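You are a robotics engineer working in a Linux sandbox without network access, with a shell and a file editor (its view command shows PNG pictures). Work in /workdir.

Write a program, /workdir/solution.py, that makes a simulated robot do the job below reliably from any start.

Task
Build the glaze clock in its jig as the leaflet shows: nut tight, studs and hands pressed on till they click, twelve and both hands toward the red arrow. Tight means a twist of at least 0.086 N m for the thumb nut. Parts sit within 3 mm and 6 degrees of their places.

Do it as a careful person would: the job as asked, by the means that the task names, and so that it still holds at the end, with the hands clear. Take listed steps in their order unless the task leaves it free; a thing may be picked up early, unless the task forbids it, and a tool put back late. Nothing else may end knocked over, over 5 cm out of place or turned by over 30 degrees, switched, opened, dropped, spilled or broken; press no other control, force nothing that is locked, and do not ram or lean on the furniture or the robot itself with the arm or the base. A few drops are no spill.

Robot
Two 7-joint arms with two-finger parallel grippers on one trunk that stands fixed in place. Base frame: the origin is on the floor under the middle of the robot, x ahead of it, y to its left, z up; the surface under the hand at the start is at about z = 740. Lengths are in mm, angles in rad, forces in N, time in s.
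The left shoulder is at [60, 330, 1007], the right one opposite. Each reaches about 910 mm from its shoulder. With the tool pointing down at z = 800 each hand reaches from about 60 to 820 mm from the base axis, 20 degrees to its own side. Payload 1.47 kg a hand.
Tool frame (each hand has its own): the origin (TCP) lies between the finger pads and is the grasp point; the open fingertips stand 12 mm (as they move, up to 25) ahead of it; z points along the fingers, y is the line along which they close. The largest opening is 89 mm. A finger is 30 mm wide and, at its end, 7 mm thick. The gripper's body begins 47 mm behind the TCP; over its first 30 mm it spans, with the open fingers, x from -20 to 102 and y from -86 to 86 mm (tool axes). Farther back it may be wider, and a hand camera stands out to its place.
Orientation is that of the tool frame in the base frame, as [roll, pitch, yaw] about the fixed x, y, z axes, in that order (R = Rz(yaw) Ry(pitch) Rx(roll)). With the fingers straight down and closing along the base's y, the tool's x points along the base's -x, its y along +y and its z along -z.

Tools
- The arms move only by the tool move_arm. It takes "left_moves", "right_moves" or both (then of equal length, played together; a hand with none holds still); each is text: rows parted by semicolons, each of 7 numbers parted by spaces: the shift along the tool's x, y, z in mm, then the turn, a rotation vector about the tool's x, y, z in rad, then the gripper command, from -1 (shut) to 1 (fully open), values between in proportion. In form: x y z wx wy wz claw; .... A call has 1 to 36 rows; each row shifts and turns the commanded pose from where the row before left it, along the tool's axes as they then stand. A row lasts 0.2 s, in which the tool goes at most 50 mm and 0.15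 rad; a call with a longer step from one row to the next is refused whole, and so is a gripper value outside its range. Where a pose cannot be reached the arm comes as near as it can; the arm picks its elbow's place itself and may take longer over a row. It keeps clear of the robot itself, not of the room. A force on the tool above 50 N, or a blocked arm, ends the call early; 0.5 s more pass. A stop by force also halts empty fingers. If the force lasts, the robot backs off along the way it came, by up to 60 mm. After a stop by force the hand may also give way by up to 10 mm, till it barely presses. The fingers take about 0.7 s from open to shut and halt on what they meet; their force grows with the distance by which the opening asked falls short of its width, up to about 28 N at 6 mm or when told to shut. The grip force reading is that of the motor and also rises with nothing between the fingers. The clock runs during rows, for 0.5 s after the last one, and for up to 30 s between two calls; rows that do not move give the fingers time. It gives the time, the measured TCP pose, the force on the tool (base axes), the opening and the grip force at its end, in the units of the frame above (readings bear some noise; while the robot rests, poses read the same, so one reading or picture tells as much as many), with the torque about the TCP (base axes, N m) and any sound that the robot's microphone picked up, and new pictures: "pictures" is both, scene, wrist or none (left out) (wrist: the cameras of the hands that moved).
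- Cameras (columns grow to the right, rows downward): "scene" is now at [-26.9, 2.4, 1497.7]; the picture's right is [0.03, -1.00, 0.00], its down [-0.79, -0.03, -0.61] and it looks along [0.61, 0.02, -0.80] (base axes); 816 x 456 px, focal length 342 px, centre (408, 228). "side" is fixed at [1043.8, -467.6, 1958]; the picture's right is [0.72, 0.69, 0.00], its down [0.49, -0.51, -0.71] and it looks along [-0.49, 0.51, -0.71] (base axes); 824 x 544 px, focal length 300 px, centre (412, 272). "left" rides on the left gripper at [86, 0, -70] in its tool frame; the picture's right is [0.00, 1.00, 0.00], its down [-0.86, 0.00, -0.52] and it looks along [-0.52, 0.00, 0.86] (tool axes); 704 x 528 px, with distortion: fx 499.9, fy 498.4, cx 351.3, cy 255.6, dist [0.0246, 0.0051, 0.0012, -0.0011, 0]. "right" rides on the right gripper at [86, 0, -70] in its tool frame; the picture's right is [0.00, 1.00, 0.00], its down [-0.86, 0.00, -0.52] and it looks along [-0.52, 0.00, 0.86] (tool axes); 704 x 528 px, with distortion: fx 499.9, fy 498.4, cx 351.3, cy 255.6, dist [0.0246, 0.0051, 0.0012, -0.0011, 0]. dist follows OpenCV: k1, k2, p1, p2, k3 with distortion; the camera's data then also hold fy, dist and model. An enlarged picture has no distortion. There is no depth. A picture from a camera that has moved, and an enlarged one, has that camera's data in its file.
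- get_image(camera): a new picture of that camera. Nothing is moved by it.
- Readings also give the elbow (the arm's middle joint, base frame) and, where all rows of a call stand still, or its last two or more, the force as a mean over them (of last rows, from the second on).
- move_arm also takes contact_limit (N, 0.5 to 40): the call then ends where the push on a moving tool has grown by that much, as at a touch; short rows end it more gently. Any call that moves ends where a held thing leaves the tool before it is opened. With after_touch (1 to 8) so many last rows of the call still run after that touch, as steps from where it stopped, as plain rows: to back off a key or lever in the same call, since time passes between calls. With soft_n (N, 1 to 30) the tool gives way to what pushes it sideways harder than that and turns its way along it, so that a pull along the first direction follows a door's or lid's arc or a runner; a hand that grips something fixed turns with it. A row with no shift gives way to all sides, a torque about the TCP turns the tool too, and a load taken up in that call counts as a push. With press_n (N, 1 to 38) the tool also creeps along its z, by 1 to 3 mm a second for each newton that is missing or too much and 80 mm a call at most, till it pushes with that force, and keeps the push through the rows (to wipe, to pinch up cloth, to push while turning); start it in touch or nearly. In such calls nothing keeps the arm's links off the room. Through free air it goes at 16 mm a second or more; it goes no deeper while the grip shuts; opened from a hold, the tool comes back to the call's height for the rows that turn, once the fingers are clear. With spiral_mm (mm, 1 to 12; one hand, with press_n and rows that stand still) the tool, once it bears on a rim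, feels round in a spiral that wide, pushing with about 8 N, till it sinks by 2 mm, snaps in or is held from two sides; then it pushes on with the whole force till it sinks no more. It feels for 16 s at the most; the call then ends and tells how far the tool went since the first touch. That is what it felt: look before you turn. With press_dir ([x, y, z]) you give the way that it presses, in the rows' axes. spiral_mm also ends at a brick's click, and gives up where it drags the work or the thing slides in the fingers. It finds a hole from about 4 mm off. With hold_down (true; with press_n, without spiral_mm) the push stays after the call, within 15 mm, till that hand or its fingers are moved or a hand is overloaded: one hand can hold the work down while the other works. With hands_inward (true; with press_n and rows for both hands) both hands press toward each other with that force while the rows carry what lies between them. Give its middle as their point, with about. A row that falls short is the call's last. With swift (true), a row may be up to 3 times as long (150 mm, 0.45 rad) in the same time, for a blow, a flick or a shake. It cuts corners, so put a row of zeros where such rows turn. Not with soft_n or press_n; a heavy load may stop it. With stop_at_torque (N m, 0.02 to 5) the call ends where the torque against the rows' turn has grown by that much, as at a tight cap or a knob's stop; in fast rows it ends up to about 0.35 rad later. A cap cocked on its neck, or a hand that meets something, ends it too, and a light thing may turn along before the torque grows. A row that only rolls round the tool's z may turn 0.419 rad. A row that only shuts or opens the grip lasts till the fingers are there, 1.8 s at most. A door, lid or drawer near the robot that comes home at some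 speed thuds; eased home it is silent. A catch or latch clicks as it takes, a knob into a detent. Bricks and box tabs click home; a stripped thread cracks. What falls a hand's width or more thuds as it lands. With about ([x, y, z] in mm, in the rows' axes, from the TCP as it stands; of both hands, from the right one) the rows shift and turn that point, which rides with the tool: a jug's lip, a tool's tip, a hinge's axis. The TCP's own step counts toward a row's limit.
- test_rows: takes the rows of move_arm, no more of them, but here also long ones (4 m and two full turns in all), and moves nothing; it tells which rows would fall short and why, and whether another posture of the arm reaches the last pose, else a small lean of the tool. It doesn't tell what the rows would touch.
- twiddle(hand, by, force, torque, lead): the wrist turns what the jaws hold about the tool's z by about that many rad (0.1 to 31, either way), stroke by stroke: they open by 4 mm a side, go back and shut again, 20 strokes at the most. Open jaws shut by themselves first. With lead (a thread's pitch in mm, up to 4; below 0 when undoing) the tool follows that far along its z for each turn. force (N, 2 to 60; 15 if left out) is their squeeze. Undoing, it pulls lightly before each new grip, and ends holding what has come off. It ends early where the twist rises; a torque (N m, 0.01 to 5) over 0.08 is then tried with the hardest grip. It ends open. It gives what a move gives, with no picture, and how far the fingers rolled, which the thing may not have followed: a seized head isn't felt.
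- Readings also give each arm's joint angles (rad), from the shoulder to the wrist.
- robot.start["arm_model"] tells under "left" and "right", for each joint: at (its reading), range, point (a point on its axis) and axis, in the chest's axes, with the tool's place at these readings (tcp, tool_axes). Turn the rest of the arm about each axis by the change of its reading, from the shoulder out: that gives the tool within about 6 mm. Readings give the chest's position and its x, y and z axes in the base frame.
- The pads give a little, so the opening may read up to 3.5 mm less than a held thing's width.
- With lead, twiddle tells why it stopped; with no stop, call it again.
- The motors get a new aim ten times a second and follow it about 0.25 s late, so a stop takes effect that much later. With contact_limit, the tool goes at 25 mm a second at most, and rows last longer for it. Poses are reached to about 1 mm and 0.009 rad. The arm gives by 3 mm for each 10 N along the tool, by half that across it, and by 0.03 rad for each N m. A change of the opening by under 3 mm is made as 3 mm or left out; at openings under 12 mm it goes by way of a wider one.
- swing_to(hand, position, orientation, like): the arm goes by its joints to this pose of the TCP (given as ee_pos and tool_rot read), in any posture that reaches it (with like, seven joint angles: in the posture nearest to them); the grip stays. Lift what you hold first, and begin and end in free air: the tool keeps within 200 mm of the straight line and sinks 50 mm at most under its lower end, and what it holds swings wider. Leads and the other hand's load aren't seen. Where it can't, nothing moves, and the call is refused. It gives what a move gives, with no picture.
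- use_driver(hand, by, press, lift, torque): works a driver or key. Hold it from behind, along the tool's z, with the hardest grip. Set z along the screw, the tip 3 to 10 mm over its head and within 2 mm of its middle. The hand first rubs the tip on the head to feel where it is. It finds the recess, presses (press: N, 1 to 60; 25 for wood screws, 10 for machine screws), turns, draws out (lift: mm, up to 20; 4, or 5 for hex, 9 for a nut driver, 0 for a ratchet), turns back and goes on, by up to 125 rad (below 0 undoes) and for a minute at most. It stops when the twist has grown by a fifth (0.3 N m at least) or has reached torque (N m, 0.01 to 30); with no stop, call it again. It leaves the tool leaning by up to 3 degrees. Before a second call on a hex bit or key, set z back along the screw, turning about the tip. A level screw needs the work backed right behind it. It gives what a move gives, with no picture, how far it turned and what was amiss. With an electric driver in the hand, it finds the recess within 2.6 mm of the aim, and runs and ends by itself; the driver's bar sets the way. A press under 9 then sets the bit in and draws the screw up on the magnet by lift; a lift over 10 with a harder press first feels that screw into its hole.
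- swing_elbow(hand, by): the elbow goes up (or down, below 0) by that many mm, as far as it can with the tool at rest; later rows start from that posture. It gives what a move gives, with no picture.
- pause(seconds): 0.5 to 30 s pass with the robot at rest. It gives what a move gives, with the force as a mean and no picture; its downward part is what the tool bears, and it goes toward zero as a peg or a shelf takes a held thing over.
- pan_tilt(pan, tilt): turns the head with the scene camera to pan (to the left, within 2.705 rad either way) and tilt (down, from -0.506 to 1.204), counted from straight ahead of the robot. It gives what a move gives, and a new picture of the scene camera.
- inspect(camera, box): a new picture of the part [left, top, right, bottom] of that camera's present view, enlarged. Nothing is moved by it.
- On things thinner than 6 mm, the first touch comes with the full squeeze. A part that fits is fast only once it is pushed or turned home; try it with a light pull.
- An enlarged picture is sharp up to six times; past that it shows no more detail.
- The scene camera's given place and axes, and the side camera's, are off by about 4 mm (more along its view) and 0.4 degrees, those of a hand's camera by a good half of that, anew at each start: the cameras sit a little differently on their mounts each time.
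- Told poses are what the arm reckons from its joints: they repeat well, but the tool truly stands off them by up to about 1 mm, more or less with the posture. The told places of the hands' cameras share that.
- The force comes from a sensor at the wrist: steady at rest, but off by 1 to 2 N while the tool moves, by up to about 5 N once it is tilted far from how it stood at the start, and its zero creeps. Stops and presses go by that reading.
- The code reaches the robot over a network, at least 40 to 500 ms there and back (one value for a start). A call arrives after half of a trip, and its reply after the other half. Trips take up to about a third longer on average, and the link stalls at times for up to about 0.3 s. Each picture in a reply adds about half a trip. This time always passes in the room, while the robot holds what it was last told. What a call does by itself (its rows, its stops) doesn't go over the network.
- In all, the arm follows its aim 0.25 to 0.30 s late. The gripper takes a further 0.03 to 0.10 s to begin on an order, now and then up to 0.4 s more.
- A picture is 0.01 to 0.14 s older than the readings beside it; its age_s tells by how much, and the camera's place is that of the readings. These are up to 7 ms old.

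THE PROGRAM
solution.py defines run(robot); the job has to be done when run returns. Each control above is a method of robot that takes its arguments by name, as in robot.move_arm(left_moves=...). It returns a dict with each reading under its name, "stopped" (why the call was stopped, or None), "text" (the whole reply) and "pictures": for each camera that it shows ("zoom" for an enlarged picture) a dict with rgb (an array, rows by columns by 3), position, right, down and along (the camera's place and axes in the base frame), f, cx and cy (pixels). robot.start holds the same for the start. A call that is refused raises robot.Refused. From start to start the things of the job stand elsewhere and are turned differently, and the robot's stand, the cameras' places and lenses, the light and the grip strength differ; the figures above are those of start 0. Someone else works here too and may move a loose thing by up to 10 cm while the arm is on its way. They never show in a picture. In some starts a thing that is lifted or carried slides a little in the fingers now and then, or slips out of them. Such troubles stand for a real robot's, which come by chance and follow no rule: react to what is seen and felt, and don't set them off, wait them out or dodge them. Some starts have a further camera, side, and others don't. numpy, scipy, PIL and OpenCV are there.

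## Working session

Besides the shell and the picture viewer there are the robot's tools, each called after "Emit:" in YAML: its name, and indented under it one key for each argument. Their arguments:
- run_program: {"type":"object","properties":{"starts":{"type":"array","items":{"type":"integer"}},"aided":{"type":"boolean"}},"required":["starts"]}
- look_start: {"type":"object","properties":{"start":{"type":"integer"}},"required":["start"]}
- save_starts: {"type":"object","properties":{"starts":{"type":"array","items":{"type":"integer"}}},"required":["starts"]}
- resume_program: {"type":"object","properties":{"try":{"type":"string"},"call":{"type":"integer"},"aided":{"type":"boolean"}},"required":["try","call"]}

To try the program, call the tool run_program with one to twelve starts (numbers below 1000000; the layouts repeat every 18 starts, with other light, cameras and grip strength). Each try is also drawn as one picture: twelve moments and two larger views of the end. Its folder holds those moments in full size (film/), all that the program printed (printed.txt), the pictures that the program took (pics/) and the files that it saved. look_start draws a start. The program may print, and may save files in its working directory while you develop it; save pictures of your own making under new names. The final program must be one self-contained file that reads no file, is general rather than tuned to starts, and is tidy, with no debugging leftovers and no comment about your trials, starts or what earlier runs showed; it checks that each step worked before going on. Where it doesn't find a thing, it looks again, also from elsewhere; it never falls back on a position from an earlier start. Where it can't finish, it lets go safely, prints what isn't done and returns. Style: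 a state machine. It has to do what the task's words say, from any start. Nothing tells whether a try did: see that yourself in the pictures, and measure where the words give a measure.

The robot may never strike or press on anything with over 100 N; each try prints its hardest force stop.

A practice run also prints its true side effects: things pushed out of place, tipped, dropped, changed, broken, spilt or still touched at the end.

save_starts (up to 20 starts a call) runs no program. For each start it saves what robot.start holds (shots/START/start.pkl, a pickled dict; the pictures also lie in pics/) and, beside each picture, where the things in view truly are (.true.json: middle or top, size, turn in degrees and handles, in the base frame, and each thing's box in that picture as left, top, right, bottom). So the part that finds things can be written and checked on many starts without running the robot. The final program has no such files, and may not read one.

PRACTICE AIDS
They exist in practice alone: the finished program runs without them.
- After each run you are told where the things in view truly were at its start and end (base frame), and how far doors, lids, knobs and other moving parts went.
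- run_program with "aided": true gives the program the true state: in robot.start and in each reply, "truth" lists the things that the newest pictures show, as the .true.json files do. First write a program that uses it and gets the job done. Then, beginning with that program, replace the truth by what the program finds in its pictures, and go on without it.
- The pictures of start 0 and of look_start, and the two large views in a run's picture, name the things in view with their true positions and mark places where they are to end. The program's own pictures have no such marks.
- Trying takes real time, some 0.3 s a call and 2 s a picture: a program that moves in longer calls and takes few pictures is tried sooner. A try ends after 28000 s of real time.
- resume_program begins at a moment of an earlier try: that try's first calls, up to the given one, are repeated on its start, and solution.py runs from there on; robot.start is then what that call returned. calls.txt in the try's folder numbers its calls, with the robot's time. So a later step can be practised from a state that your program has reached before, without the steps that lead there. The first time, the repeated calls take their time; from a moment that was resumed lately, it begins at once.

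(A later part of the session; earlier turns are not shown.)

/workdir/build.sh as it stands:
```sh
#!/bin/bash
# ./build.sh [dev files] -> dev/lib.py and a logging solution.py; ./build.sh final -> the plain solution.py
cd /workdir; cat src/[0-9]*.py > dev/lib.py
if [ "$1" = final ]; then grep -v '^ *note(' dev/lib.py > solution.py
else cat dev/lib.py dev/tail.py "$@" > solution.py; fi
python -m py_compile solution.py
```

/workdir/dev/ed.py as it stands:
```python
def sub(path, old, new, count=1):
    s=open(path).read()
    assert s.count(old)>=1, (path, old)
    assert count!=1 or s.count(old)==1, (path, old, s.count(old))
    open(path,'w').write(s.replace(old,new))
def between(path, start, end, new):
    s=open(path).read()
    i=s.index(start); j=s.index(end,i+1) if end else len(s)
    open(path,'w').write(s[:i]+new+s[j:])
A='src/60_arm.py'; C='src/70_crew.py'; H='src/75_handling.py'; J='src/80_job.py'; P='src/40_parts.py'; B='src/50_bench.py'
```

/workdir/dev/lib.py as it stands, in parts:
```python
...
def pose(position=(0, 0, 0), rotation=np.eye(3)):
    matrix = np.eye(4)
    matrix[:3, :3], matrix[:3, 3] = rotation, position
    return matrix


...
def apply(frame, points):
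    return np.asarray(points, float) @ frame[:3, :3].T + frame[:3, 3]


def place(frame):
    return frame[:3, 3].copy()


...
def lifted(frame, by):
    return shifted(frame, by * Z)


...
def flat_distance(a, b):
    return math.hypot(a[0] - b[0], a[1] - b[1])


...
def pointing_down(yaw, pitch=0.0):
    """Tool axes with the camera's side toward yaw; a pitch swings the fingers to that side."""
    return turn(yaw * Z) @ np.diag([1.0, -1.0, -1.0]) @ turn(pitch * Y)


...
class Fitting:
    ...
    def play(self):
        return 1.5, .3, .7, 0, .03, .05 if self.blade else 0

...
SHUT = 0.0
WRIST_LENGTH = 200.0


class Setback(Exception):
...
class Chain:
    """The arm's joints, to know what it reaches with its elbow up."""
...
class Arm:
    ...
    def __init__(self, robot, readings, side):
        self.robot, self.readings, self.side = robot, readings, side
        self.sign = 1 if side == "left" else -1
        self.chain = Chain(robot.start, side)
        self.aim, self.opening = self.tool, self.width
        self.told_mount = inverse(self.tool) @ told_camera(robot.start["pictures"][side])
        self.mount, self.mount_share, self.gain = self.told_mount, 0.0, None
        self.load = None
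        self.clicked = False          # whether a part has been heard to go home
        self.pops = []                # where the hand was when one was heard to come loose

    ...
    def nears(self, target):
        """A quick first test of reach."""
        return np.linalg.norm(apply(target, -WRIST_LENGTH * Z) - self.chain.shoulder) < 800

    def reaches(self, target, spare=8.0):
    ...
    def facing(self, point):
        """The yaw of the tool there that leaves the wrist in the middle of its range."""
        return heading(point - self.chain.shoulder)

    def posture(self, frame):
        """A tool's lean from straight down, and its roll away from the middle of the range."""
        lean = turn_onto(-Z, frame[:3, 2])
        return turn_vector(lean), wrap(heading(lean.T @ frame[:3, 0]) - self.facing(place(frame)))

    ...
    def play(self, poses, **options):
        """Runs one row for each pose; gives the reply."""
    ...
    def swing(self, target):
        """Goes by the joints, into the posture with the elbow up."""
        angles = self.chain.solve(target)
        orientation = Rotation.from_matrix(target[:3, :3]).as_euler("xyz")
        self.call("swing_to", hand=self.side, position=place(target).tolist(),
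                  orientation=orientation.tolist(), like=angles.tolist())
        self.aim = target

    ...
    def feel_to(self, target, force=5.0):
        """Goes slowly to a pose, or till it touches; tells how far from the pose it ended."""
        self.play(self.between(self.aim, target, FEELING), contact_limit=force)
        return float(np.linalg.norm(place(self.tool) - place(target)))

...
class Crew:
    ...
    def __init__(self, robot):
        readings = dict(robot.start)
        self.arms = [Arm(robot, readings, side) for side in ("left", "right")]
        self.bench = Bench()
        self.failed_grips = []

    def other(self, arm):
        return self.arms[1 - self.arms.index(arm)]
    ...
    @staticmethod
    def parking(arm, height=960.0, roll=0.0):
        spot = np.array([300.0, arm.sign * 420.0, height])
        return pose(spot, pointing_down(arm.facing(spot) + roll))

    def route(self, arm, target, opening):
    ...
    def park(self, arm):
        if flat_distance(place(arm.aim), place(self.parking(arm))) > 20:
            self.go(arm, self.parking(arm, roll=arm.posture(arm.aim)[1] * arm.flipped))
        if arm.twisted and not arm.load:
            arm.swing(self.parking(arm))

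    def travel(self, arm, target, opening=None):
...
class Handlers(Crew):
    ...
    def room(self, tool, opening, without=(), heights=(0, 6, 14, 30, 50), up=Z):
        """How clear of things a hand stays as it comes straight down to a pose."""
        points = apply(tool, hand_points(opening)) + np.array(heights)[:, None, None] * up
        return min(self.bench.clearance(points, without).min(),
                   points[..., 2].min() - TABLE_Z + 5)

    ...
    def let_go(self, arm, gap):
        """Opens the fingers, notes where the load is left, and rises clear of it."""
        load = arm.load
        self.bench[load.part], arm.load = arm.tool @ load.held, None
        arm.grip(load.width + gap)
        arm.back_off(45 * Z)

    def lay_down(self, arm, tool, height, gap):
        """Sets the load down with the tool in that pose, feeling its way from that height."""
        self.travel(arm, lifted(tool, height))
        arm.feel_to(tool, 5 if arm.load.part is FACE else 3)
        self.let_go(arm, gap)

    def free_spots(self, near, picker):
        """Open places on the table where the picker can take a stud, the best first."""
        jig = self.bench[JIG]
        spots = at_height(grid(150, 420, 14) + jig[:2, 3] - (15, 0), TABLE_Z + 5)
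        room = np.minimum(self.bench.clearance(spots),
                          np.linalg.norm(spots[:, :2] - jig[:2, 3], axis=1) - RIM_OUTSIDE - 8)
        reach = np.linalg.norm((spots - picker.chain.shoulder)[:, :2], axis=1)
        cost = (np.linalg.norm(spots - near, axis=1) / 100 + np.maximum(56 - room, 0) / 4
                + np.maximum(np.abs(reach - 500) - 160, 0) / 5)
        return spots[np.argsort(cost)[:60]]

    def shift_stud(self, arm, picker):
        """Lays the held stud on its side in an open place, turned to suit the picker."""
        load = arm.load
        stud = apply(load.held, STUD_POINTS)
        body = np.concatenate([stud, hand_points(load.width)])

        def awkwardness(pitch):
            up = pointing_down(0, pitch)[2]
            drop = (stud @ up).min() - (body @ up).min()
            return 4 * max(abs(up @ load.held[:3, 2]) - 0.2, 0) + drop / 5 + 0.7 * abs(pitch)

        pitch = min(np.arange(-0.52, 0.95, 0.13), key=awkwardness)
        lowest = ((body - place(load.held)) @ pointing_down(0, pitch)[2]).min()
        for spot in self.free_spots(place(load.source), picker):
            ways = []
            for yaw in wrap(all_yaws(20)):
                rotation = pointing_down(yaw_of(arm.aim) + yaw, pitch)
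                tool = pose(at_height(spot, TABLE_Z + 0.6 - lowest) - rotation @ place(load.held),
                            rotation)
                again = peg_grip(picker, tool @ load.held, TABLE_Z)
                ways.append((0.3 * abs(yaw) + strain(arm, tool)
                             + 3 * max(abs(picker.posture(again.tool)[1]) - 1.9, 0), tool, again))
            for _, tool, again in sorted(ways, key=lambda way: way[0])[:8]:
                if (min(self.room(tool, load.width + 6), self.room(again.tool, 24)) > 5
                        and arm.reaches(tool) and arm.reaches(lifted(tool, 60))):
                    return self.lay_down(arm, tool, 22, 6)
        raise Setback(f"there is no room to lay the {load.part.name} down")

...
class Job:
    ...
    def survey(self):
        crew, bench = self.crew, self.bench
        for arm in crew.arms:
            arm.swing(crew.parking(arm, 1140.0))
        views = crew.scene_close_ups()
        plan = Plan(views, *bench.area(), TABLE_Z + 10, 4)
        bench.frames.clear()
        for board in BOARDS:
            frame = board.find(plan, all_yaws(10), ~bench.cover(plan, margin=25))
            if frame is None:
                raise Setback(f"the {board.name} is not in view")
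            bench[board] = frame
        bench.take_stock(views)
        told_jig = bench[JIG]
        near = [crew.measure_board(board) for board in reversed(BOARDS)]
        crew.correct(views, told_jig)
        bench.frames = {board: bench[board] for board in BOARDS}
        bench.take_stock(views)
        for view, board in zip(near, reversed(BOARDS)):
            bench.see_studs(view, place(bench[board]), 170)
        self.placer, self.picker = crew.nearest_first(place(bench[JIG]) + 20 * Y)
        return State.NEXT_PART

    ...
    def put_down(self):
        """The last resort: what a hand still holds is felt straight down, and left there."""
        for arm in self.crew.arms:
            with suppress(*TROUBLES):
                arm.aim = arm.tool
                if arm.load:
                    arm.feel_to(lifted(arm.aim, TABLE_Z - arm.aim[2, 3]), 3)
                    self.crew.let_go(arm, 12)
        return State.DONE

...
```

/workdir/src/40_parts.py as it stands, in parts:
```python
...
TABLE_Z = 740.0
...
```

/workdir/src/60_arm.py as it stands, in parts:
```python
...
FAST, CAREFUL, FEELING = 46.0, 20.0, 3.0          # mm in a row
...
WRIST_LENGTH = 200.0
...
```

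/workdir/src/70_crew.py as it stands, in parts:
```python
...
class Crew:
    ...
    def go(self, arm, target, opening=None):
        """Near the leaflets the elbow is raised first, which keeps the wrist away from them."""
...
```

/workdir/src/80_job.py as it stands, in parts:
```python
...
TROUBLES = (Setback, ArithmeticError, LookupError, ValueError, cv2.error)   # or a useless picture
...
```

```bash
cd /workdir && python - <<'EOF'
import sys; sys.path.insert(0,'dev')
from ed import *
sub(A, '''WRIST_LENGTH = 200.0
''', '''WRIST_LENGTH = 200.0
LEFT_PARKING = np.array([300.0, 420.0, 960.0])    # the right hand's place lies opposite
''')
sub(A, '''        self.chain = Chain(robot.start, side)
''', '''        self.chain = Chain(robot.start, side)
        self.parking, self.other_parking = (LEFT_PARKING * (1, sign, 1)
                                            for sign in (self.sign, -self.sign))
''')
sub(A, '''        """A quick first test of reach."""
        return np.linalg.norm(apply(target, -WRIST_LENGTH * Z) - self.chain.shoulder) < 800
''', '''        """A quick first test of reach; hand and wrist have to keep away from the other hand."""
        return (np.linalg.norm(apply(target, -WRIST_LENGTH * Z) - self.chain.shoulder) < 800 and
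                all(flat_distance(apply(target, -back * Z), self.other_parking) > 240
                    for back in (0, 1.5 * WRIST_LENGTH)))
''')
sub(C, '''    def parking(arm, height=960.0, roll=0.0):
        spot = np.array([300.0, arm.sign * 420.0, height])
        return pose(spot, pointing_down(arm.facing(spot) + roll))
''', '''    def parked(arm, roll=0.0):
        return pose(arm.parking, pointing_down(arm.facing(arm.parking) + roll))
''')
sub(C, '''        if flat_distance(place(arm.aim), place(self.parking(arm))) > 20:
            self.go(arm, self.parking(arm, roll=arm.posture(arm.aim)[1] * arm.flipped))
        if arm.twisted and not arm.load:
            arm.swing(self.parking(arm))
''', '''        if flat_distance(place(arm.aim), arm.parking) > 20:
            self.go(arm, self.parked(arm, arm.posture(arm.aim)[1] * arm.flipped))
        if arm.twisted and not arm.load:
            arm.swing(self.parked(arm))
''')
sub(J, "arm.swing(crew.parking(arm, 1140.0))", "arm.swing(lifted(crew.parked(arm), 180))")
sub(C, '''        self.failed_grips = []
''', '''        self.failed_grips = []
        self.barred_spots = []        # where a stud could not be laid down
''')
sub(H, '''        reach = np.linalg.norm((spots - picker.chain.shoulder)[:, :2], axis=1)
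''', '''        for barred in self.barred_spots:
            room[np.linalg.norm(spots - barred, axis=1) < 70] = 0
        reach = np.linalg.norm((spots - picker.chain.shoulder)[:, :2], axis=1)
''')
sub(H, '''                    return self.lay_down(arm, tool, 22, 6)
''', '''                    self.barred_spots.append(spot)
                    self.lay_down(arm, tool, 22, 6)
                    self.barred_spots.pop()
                    return
''')
sub(J, '''        """The last resort: what a hand still holds is felt straight down, and left there."""
        for arm in self.crew.arms:
            with suppress(*TROUBLES):
                arm.aim = arm.tool
                if arm.load:
                    arm.feel_to(lifted(arm.aim, TABLE_Z - arm.aim[2, 3]), 3)
                    self.crew.let_go(arm, 12)
''', '''        """The last resort: what a hand still holds is felt straight down, and left where it touches."""
        for arm in self.crew.arms:
            with suppress(*TROUBLES):
                arm.aim = arm.tool
                down = arm.between(arm.aim, lifted(arm.aim, TABLE_Z - arm.aim[2, 3]), FEELING)
                if arm.load and arm.play(down, contact_limit=3)["stopped"]:
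                    self.crew.let_go(arm, 12)
''')
EOF
grep -n "parking" src/*.py; grep -h "the arm is stretched\|(row [0-9]*: joint" runs/016*/log.txt runs/012*/log.txt | cut -c1-230 | head -20
```

```text
src/60_arm.py:128:        self.parking, self.other_parking = (LEFT_PARKING * (1, sign, 1)
src/60_arm.py:191:                all(flat_distance(apply(target, -back * Z), self.other_parking) > 240
src/70_crew.py:42:        return pose(arm.parking, pointing_down(arm.facing(arm.parking) + roll))
src/70_crew.py:82:        if flat_distance(place(arm.aim), arm.parking) > 20:
```

```bash
cd /workdir && python - <<'EOF'
import sys; sys.path.insert(0,'dev')
from ed import *
sub(H, '''                    self.barred_spots.append(spot)
                    self.lay_down(arm, tool, 22, 6)
                    self.barred_spots.pop()
                    return
''', '''                    try:
                        return self.lay_down(arm, tool, 22, 6)
                    except Setback:
                        self.barred_spots.append(spot)
                        raise
''')
EOF
sed -n 1096,1146p runs/016_start61/log.txt | cut -c1-215; echo; sed -n 1010,1020p runs/016_start67/log.txt | cut -c1-215; echo; sed -n 1090,1101p runs/016_start69/log.txt | cut -c1-215
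```

```text
== SET_ON black stud
   1242.2 r move15  p[299.9, -419.5, 960.4] w16.0 F[0.5, -0.4, -0.5] q[-0.3, -0.2, 1.2] e77 
   1245.1 l move11  p[563.6, 75.8, 822.7] w15.2 F[-0.4, -0.2, 0.4] q[-1.0, 0.8, 1.1] e141 
   1246.5 l swin {'by': 400} p[563.5, 75.2, 822.9] w15.2 F[-0.3, -0.1, 0.2] q[-0.4, 0.3, 0.9] e49 left hand out of reach, approached as far as the arm can: row 1
n108_held_black_stud share 0.94/35 at [569.4  78.4 794.9]
      held change [ 1.76 -0.01 -1.48] [ 0.     0.014 -0.   ]
      face shift [-0.35 -0.27 -0.11] share 0.86/59 yaw -0.011
      shaft [1.58 1.66 0.  ] share 0.92/49
   1248.0 l move1  p[562.0, 74.2, 812.0] w15.2 F[-0.3, -0.1, 0.4] q[-0.4, 0.3, 0.8] e49 
   1249.6 l move4 {'contact_limit': 3} p[563.0, 75.2, 805.0] w15.2 F[0.1, -0.1, 0.9] q[-0.4, 0.3, 0.8] e49 stopped in row 4 (left hand): the force on the tool changed by as much as was asked; the commanded pose now 
      seat miss [1.13 0.42 2.74]
== PRESS_HOME black stud
   1250.9 l move3 {'press_n': 12} p[562.8, 75.1, 804.2] w15.2 F[-2.3, 0.8, 11.3] q[-0.4, 0.3, 0.8] e49 
   1252.1 l move3 {'press_n': 17} p[563.1, 75.3, 802.8] w15.2 F[-3.9, 1.9, 17.5] q[-0.4, 0.3, 0.8] e49 heard: snap
   1253.4 l move3 {'press_n': 3} p[563.1, 75.3, 802.8] w15.2 F[2.2, -0.1, 2.9] q[-0.4, 0.3, 0.8] e49 
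      seat miss [1.47 0.47 0.59]
   1254.7 l move1  p[560.8, 75.0, 800.4] w18.4 F[-0.6, -1.0, 0.3] q[-0.4, 0.3, 0.8] e49 heard: pop
   1255.7 l move1  p[561.5, 75.3, 846.3] w19.2 F[-0.3, 0.0, 0.4] q[-0.4, 0.3, 0.9] e44 
== CHECK_PART black stud
   1257.1 l move1  p[563.3, 75.6, 852.7] w50.4 F[-0.5, -0.3, 0.4] q[-0.4, 0.2, 0.9] e44 
      face shift [0.36 0.45 0.53] share 0.94/109 yaw -0.010
      shaft [0.8  1.03 0.  ] share 0.93/46
n109_check_black_stud share 0.84/56 at [567.9  78.5 775.1]
      sits [0.16 0.12 0.42] 0.000
== NEXT_PART black stud
== CHECK_PART red stud
   1258.8 l move4  p[571.6, 48.0, 855.1] w50.4 F[-0.2, -0.2, 0.8] q[-0.3, 0.2, 0.9] e34 
      face shift [ 0.06  0.44 -0.04] share 0.88/111 yaw -0.009
      shaft [0.72 0.69 0.  ] share 0.93/46
n110_check_red_stud share 0.84/56 at [575.7  48.3 774.9]
      sits [-0.    0.    0.24] -0.000
== PUSH_HOME red stud
   1260.4 l move1  p[575.3, 47.9, 843.3] w0.0 F[-0.5, -0.2, 0.5] q[-0.3, 0.2, 0.9] e34 
   1261.4 l move1  p[576.0, 48.6, 826.1] w0.0 F[-0.3, 0.0, 0.5] q[-0.3, 0.2, 0.9] e36 
   1263.4 l move5 {'contact_limit': 3} p[576.3, 48.0, 813.4] w0.0 F[-0.3, -0.1, 1.0] q[-0.3, 0.2, 0.9] e36 stopped in row 5 (left hand): the force on the tool changed by as much as was asked; the commanded pose now 
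      top at -0.5
   1264.6 l move3 {'press_n': 20} p[576.2, 48.0, 813.1] w0.0 F[-4.0, 2.2, 19.3] q[-0.3, 0.2, 0.9] e36 
   1265.9 l move3 {'press_n': 26} p[576.3, 48.1, 813.0] w0.0 F[-6.5, 3.1, 26.8] q[-0.3, 0.2, 0.9] e35 
   1267.1 l move3 {'press_n': 32} p[576.6, 48.0, 812.9] w0.0 F[-8.7, 4.9, 34.3] q[-0.3, 0.2, 0.8] e35 
   1268.4 l move3 {'press_n': 3} p[576.7, 47.8, 813.2] w0.0 F[-1.3, 1.0, 6.9] q[-0.3, 0.2, 0.9] e35 
      top at -0.7
   1270.0 l move1  p[575.8, 48.4, 854.0] w0.0 F[-0.4, -0.2, 0.5] q[-0.3, 0.2, 1.0] e33 
== CHECK_PART red stud
   1271.6 l move1  p[570.1, 48.0, 855.6] w50.0 F[-0.4, -0.1, 0.5] q[-0.3, 0.2, 0.9] e32 
      face shift [ 0.16 -0.25 -0.24] share 0.90/115 yaw -0.010
      shaft [0.74 0.64 0.  ] share 0.91/45
n111_check_red_stud share 0.82/56 at [575.8  48.  774.6]
      sits [-0.02 -0.01  0.22] -0.000
== NEXT_PART red stud
== CHECK_PART brown stud
   1274.1 l move8  p[543.2, 96.6, 856.4] w50.0 F[-0.5, -0.4, 0.4] q[-0.5, 0.2, 0.9] e45 

   1089.9 l move1  p[613.2, 128.3, 813.9] w15.2 F[0.3, -0.9, 0.7] q[-0.4, 0.3, 0.9] e51 
   1091.4 l move4 {'contact_limit': 3} p[613.3, 128.5, 806.0] w15.2 F[1.9, -0.7, 0.7] q[-0.4, 0.3, 0.9] e52 stopped in row 4 (left hand): the force on the tool changed by as much as was asked; the commanded pose now
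      seat miss [0.48 0.43 2.78]
== PRESS_HOME black stud
   1092.6 l move3 {'press_n': 12} p[613.2, 128.2, 805.5] w15.2 F[-0.5, 0.8, 10.6] q[-0.4, 0.3, 0.9] e52 
   1093.9 l move3 {'press_n': 17} p[613.6, 128.6, 804.2] w15.2 F[-1.7, 0.9, 15.4] q[-0.4, 0.3, 0.9] e51 heard: snap
   1095.1 l move3 {'press_n': 3} p[613.7, 128.5, 804.3] w15.2 F[1.7, -0.4, 3.2] q[-0.4, 0.3, 0.9] e51 
      seat miss [1.06 0.42 1.11]
   1096.2 l move1  p[612.1, 128.3, 802.1] w18.8 F[-0.4, -1.8, 0.4] q[-0.4, 0.3, 0.9] e52 heard: pop
   1097.1 l move1  p[612.3, 128.8, 847.1] w19.1 F[0.2, -0.6, 0.5] q[-0.4, 0.3, 1.0] e48 
== CHECK_PART black stud

      shaft [-0.4   0.79  0.  ] share 0.94/50
   1243.3 l move1  p[662.6, 76.9, 811.6] w15.5 F[0.1, -0.3, 0.3] q[-0.2, 0.2, 1.1] e27 
   1244.7 l move4 {'contact_limit': 3} p[663.7, 77.6, 805.6] w15.5 F[0.3, -0.1, 0.4] q[-0.2, 0.2, 1.0] e26 stopped in row 4 (left hand): the force on the tool changed by as much as was asked; the commanded pose now 
      seat miss [0.57 0.29 3.55]
== PRESS_HOME black stud
   1246.0 l move3 {'press_n': 12} p[663.7, 77.4, 803.3] w15.5 F[0.0, 0.7, 11.1] q[-0.2, 0.2, 1.0] e28 
   1247.2 l move3 {'press_n': 17} p[663.6, 77.7, 802.3] w15.5 F[-2.9, 1.6, 15.5] q[-0.2, 0.2, 1.0] e27 heard: snap
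   1248.5 l move3 {'press_n': 3} p[663.7, 77.6, 802.3] w15.5 F[2.4, 0.1, 3.6] q[-0.2, 0.2, 1.0] e28 
      seat miss [0.8  0.17 0.28]
   1249.5 l move1  p[661.8, 77.1, 799.9] w18.7 F[0.2, -0.7, 1.6] q[-0.2, 0.2, 1.0] e27 heard: pop
   1251.1 l move1  p[661.5, 77.7, 843.6] w19.1 F[0.1, -0.3, 0.3] q[-0.2, 0.2, 1.1] e25 
== CHECK_PART black stud
```

```bash
cd /workdir && for s in 016_start61 016_start67 016_start69 012_start45; do echo $s; awk '/heard: pop/{f=1} f&&/^== (PUSH|CHECK|LOCATE)/{printf "%s | ", $2" "$3} f&&/sits/{printf "%s | ",$0} f&&/heard/{printf "<%s> ", $NF} /LOCATE hour/{f=0}' runs/$s/log.txt | sed 's/  */ /g'; echo; done; grep -c "heard: pop" runs/0*/log.txt | grep -v ":0" | tr '\n' ' '
```

```text
016_start61
<pop> CHECK_PART black | sits [0.16 0.12 0.42] 0.000 | CHECK_PART red | sits [-0. 0. 0.24] -0.000 | PUSH_HOME red | CHECK_PART red | sits [-0.02 -0.01 0.22] -0.000 | CHECK_PART brown | sits [0.2 0.18 1.87] 0.000 | PUSH_HOME brown | <snap> CHECK_PART brown | sits [0.17 0.19 0.17] 0.000 | CHECK_PART black | sits [0.19 0.18 0.42] 0.000 | PUSH_HOME black | CHECK_PART black | sits [0.09 0.1 0.35] 0.000 | LOCATE hour | 
016_start67
<pop> CHECK_PART black | sits [0.17 0. 0.44] -0.000 | CHECK_PART red | sits [ 0.12 -0.19 0.44] -0.000 | PUSH_HOME red | CHECK_PART red | sits [-0. -0.07 0.42] -0.000 | CHECK_PART brown | sits [-0.03 0.26 1.29] 0.000 | PUSH_HOME brown | <snap> CHECK_PART brown | sits [-0. 0.12 0.56] 0.000 | CHECK_PART black | sits [0.25 0.12 0.66] -0.000 | PUSH_HOME black | CHECK_PART black | sits [0.28 0.15 0.7 ] -0.000 | LOCATE hour | 
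016_start69
<pop> CHECK_PART black | sits [0.16 0.12 0.31] -0.000 | CHECK_PART red | sits [0.07 0.05 0.24] -0.000 | PUSH_HOME red | CHECK_PART red | sits [0.07 0.08 0.27] -0.000 | CHECK_PART brown | sits [0.21 0.2 1.42] 0.000 | PUSH_HOME brown | <snap> CHECK_PART brown | sits [0.03 0.15 0.06] 0.000 | CHECK_PART black | sits [0.15 0.17 0.4 ] -0.000 | PUSH_HOME black | CHECK_PART black | sits [0.13 0.18 0.35] -0.000 | LOCATE hour | 
012_start45
<pop> CHECK_PART brown | <snap> sits [ 0.02 0.07 -0.12] -0.000 | CHECK_PART tan | sits [-0.49 -0.18 0.74] -0.000 | PUSH_HOME tan | CHECK_PART tan | sits [-0.47 -0.2 0.77] -0.000 | CHECK_PART brown | sits [-0.02 0.15 -0.02] -0.000 | PUSH_HOME brown | CHECK_PART brown | sits [ 0.13 0.12 -0.06] -0.000 | LOCATE black | LOCATE black | <snap> CHECK_PART black | sits [0.11 0.18 0.38] 0.000 | LOCATE hour | 
runs/009_start44/log.txt:1 runs/012_start45/log.txt:1 runs/016_start61/log.txt:1 runs/016_start67/log.txt:1 runs/016_start69/log.txt:1 
```

```bash
cd /workdir && ./build.sh
```

```text
(no output)
```

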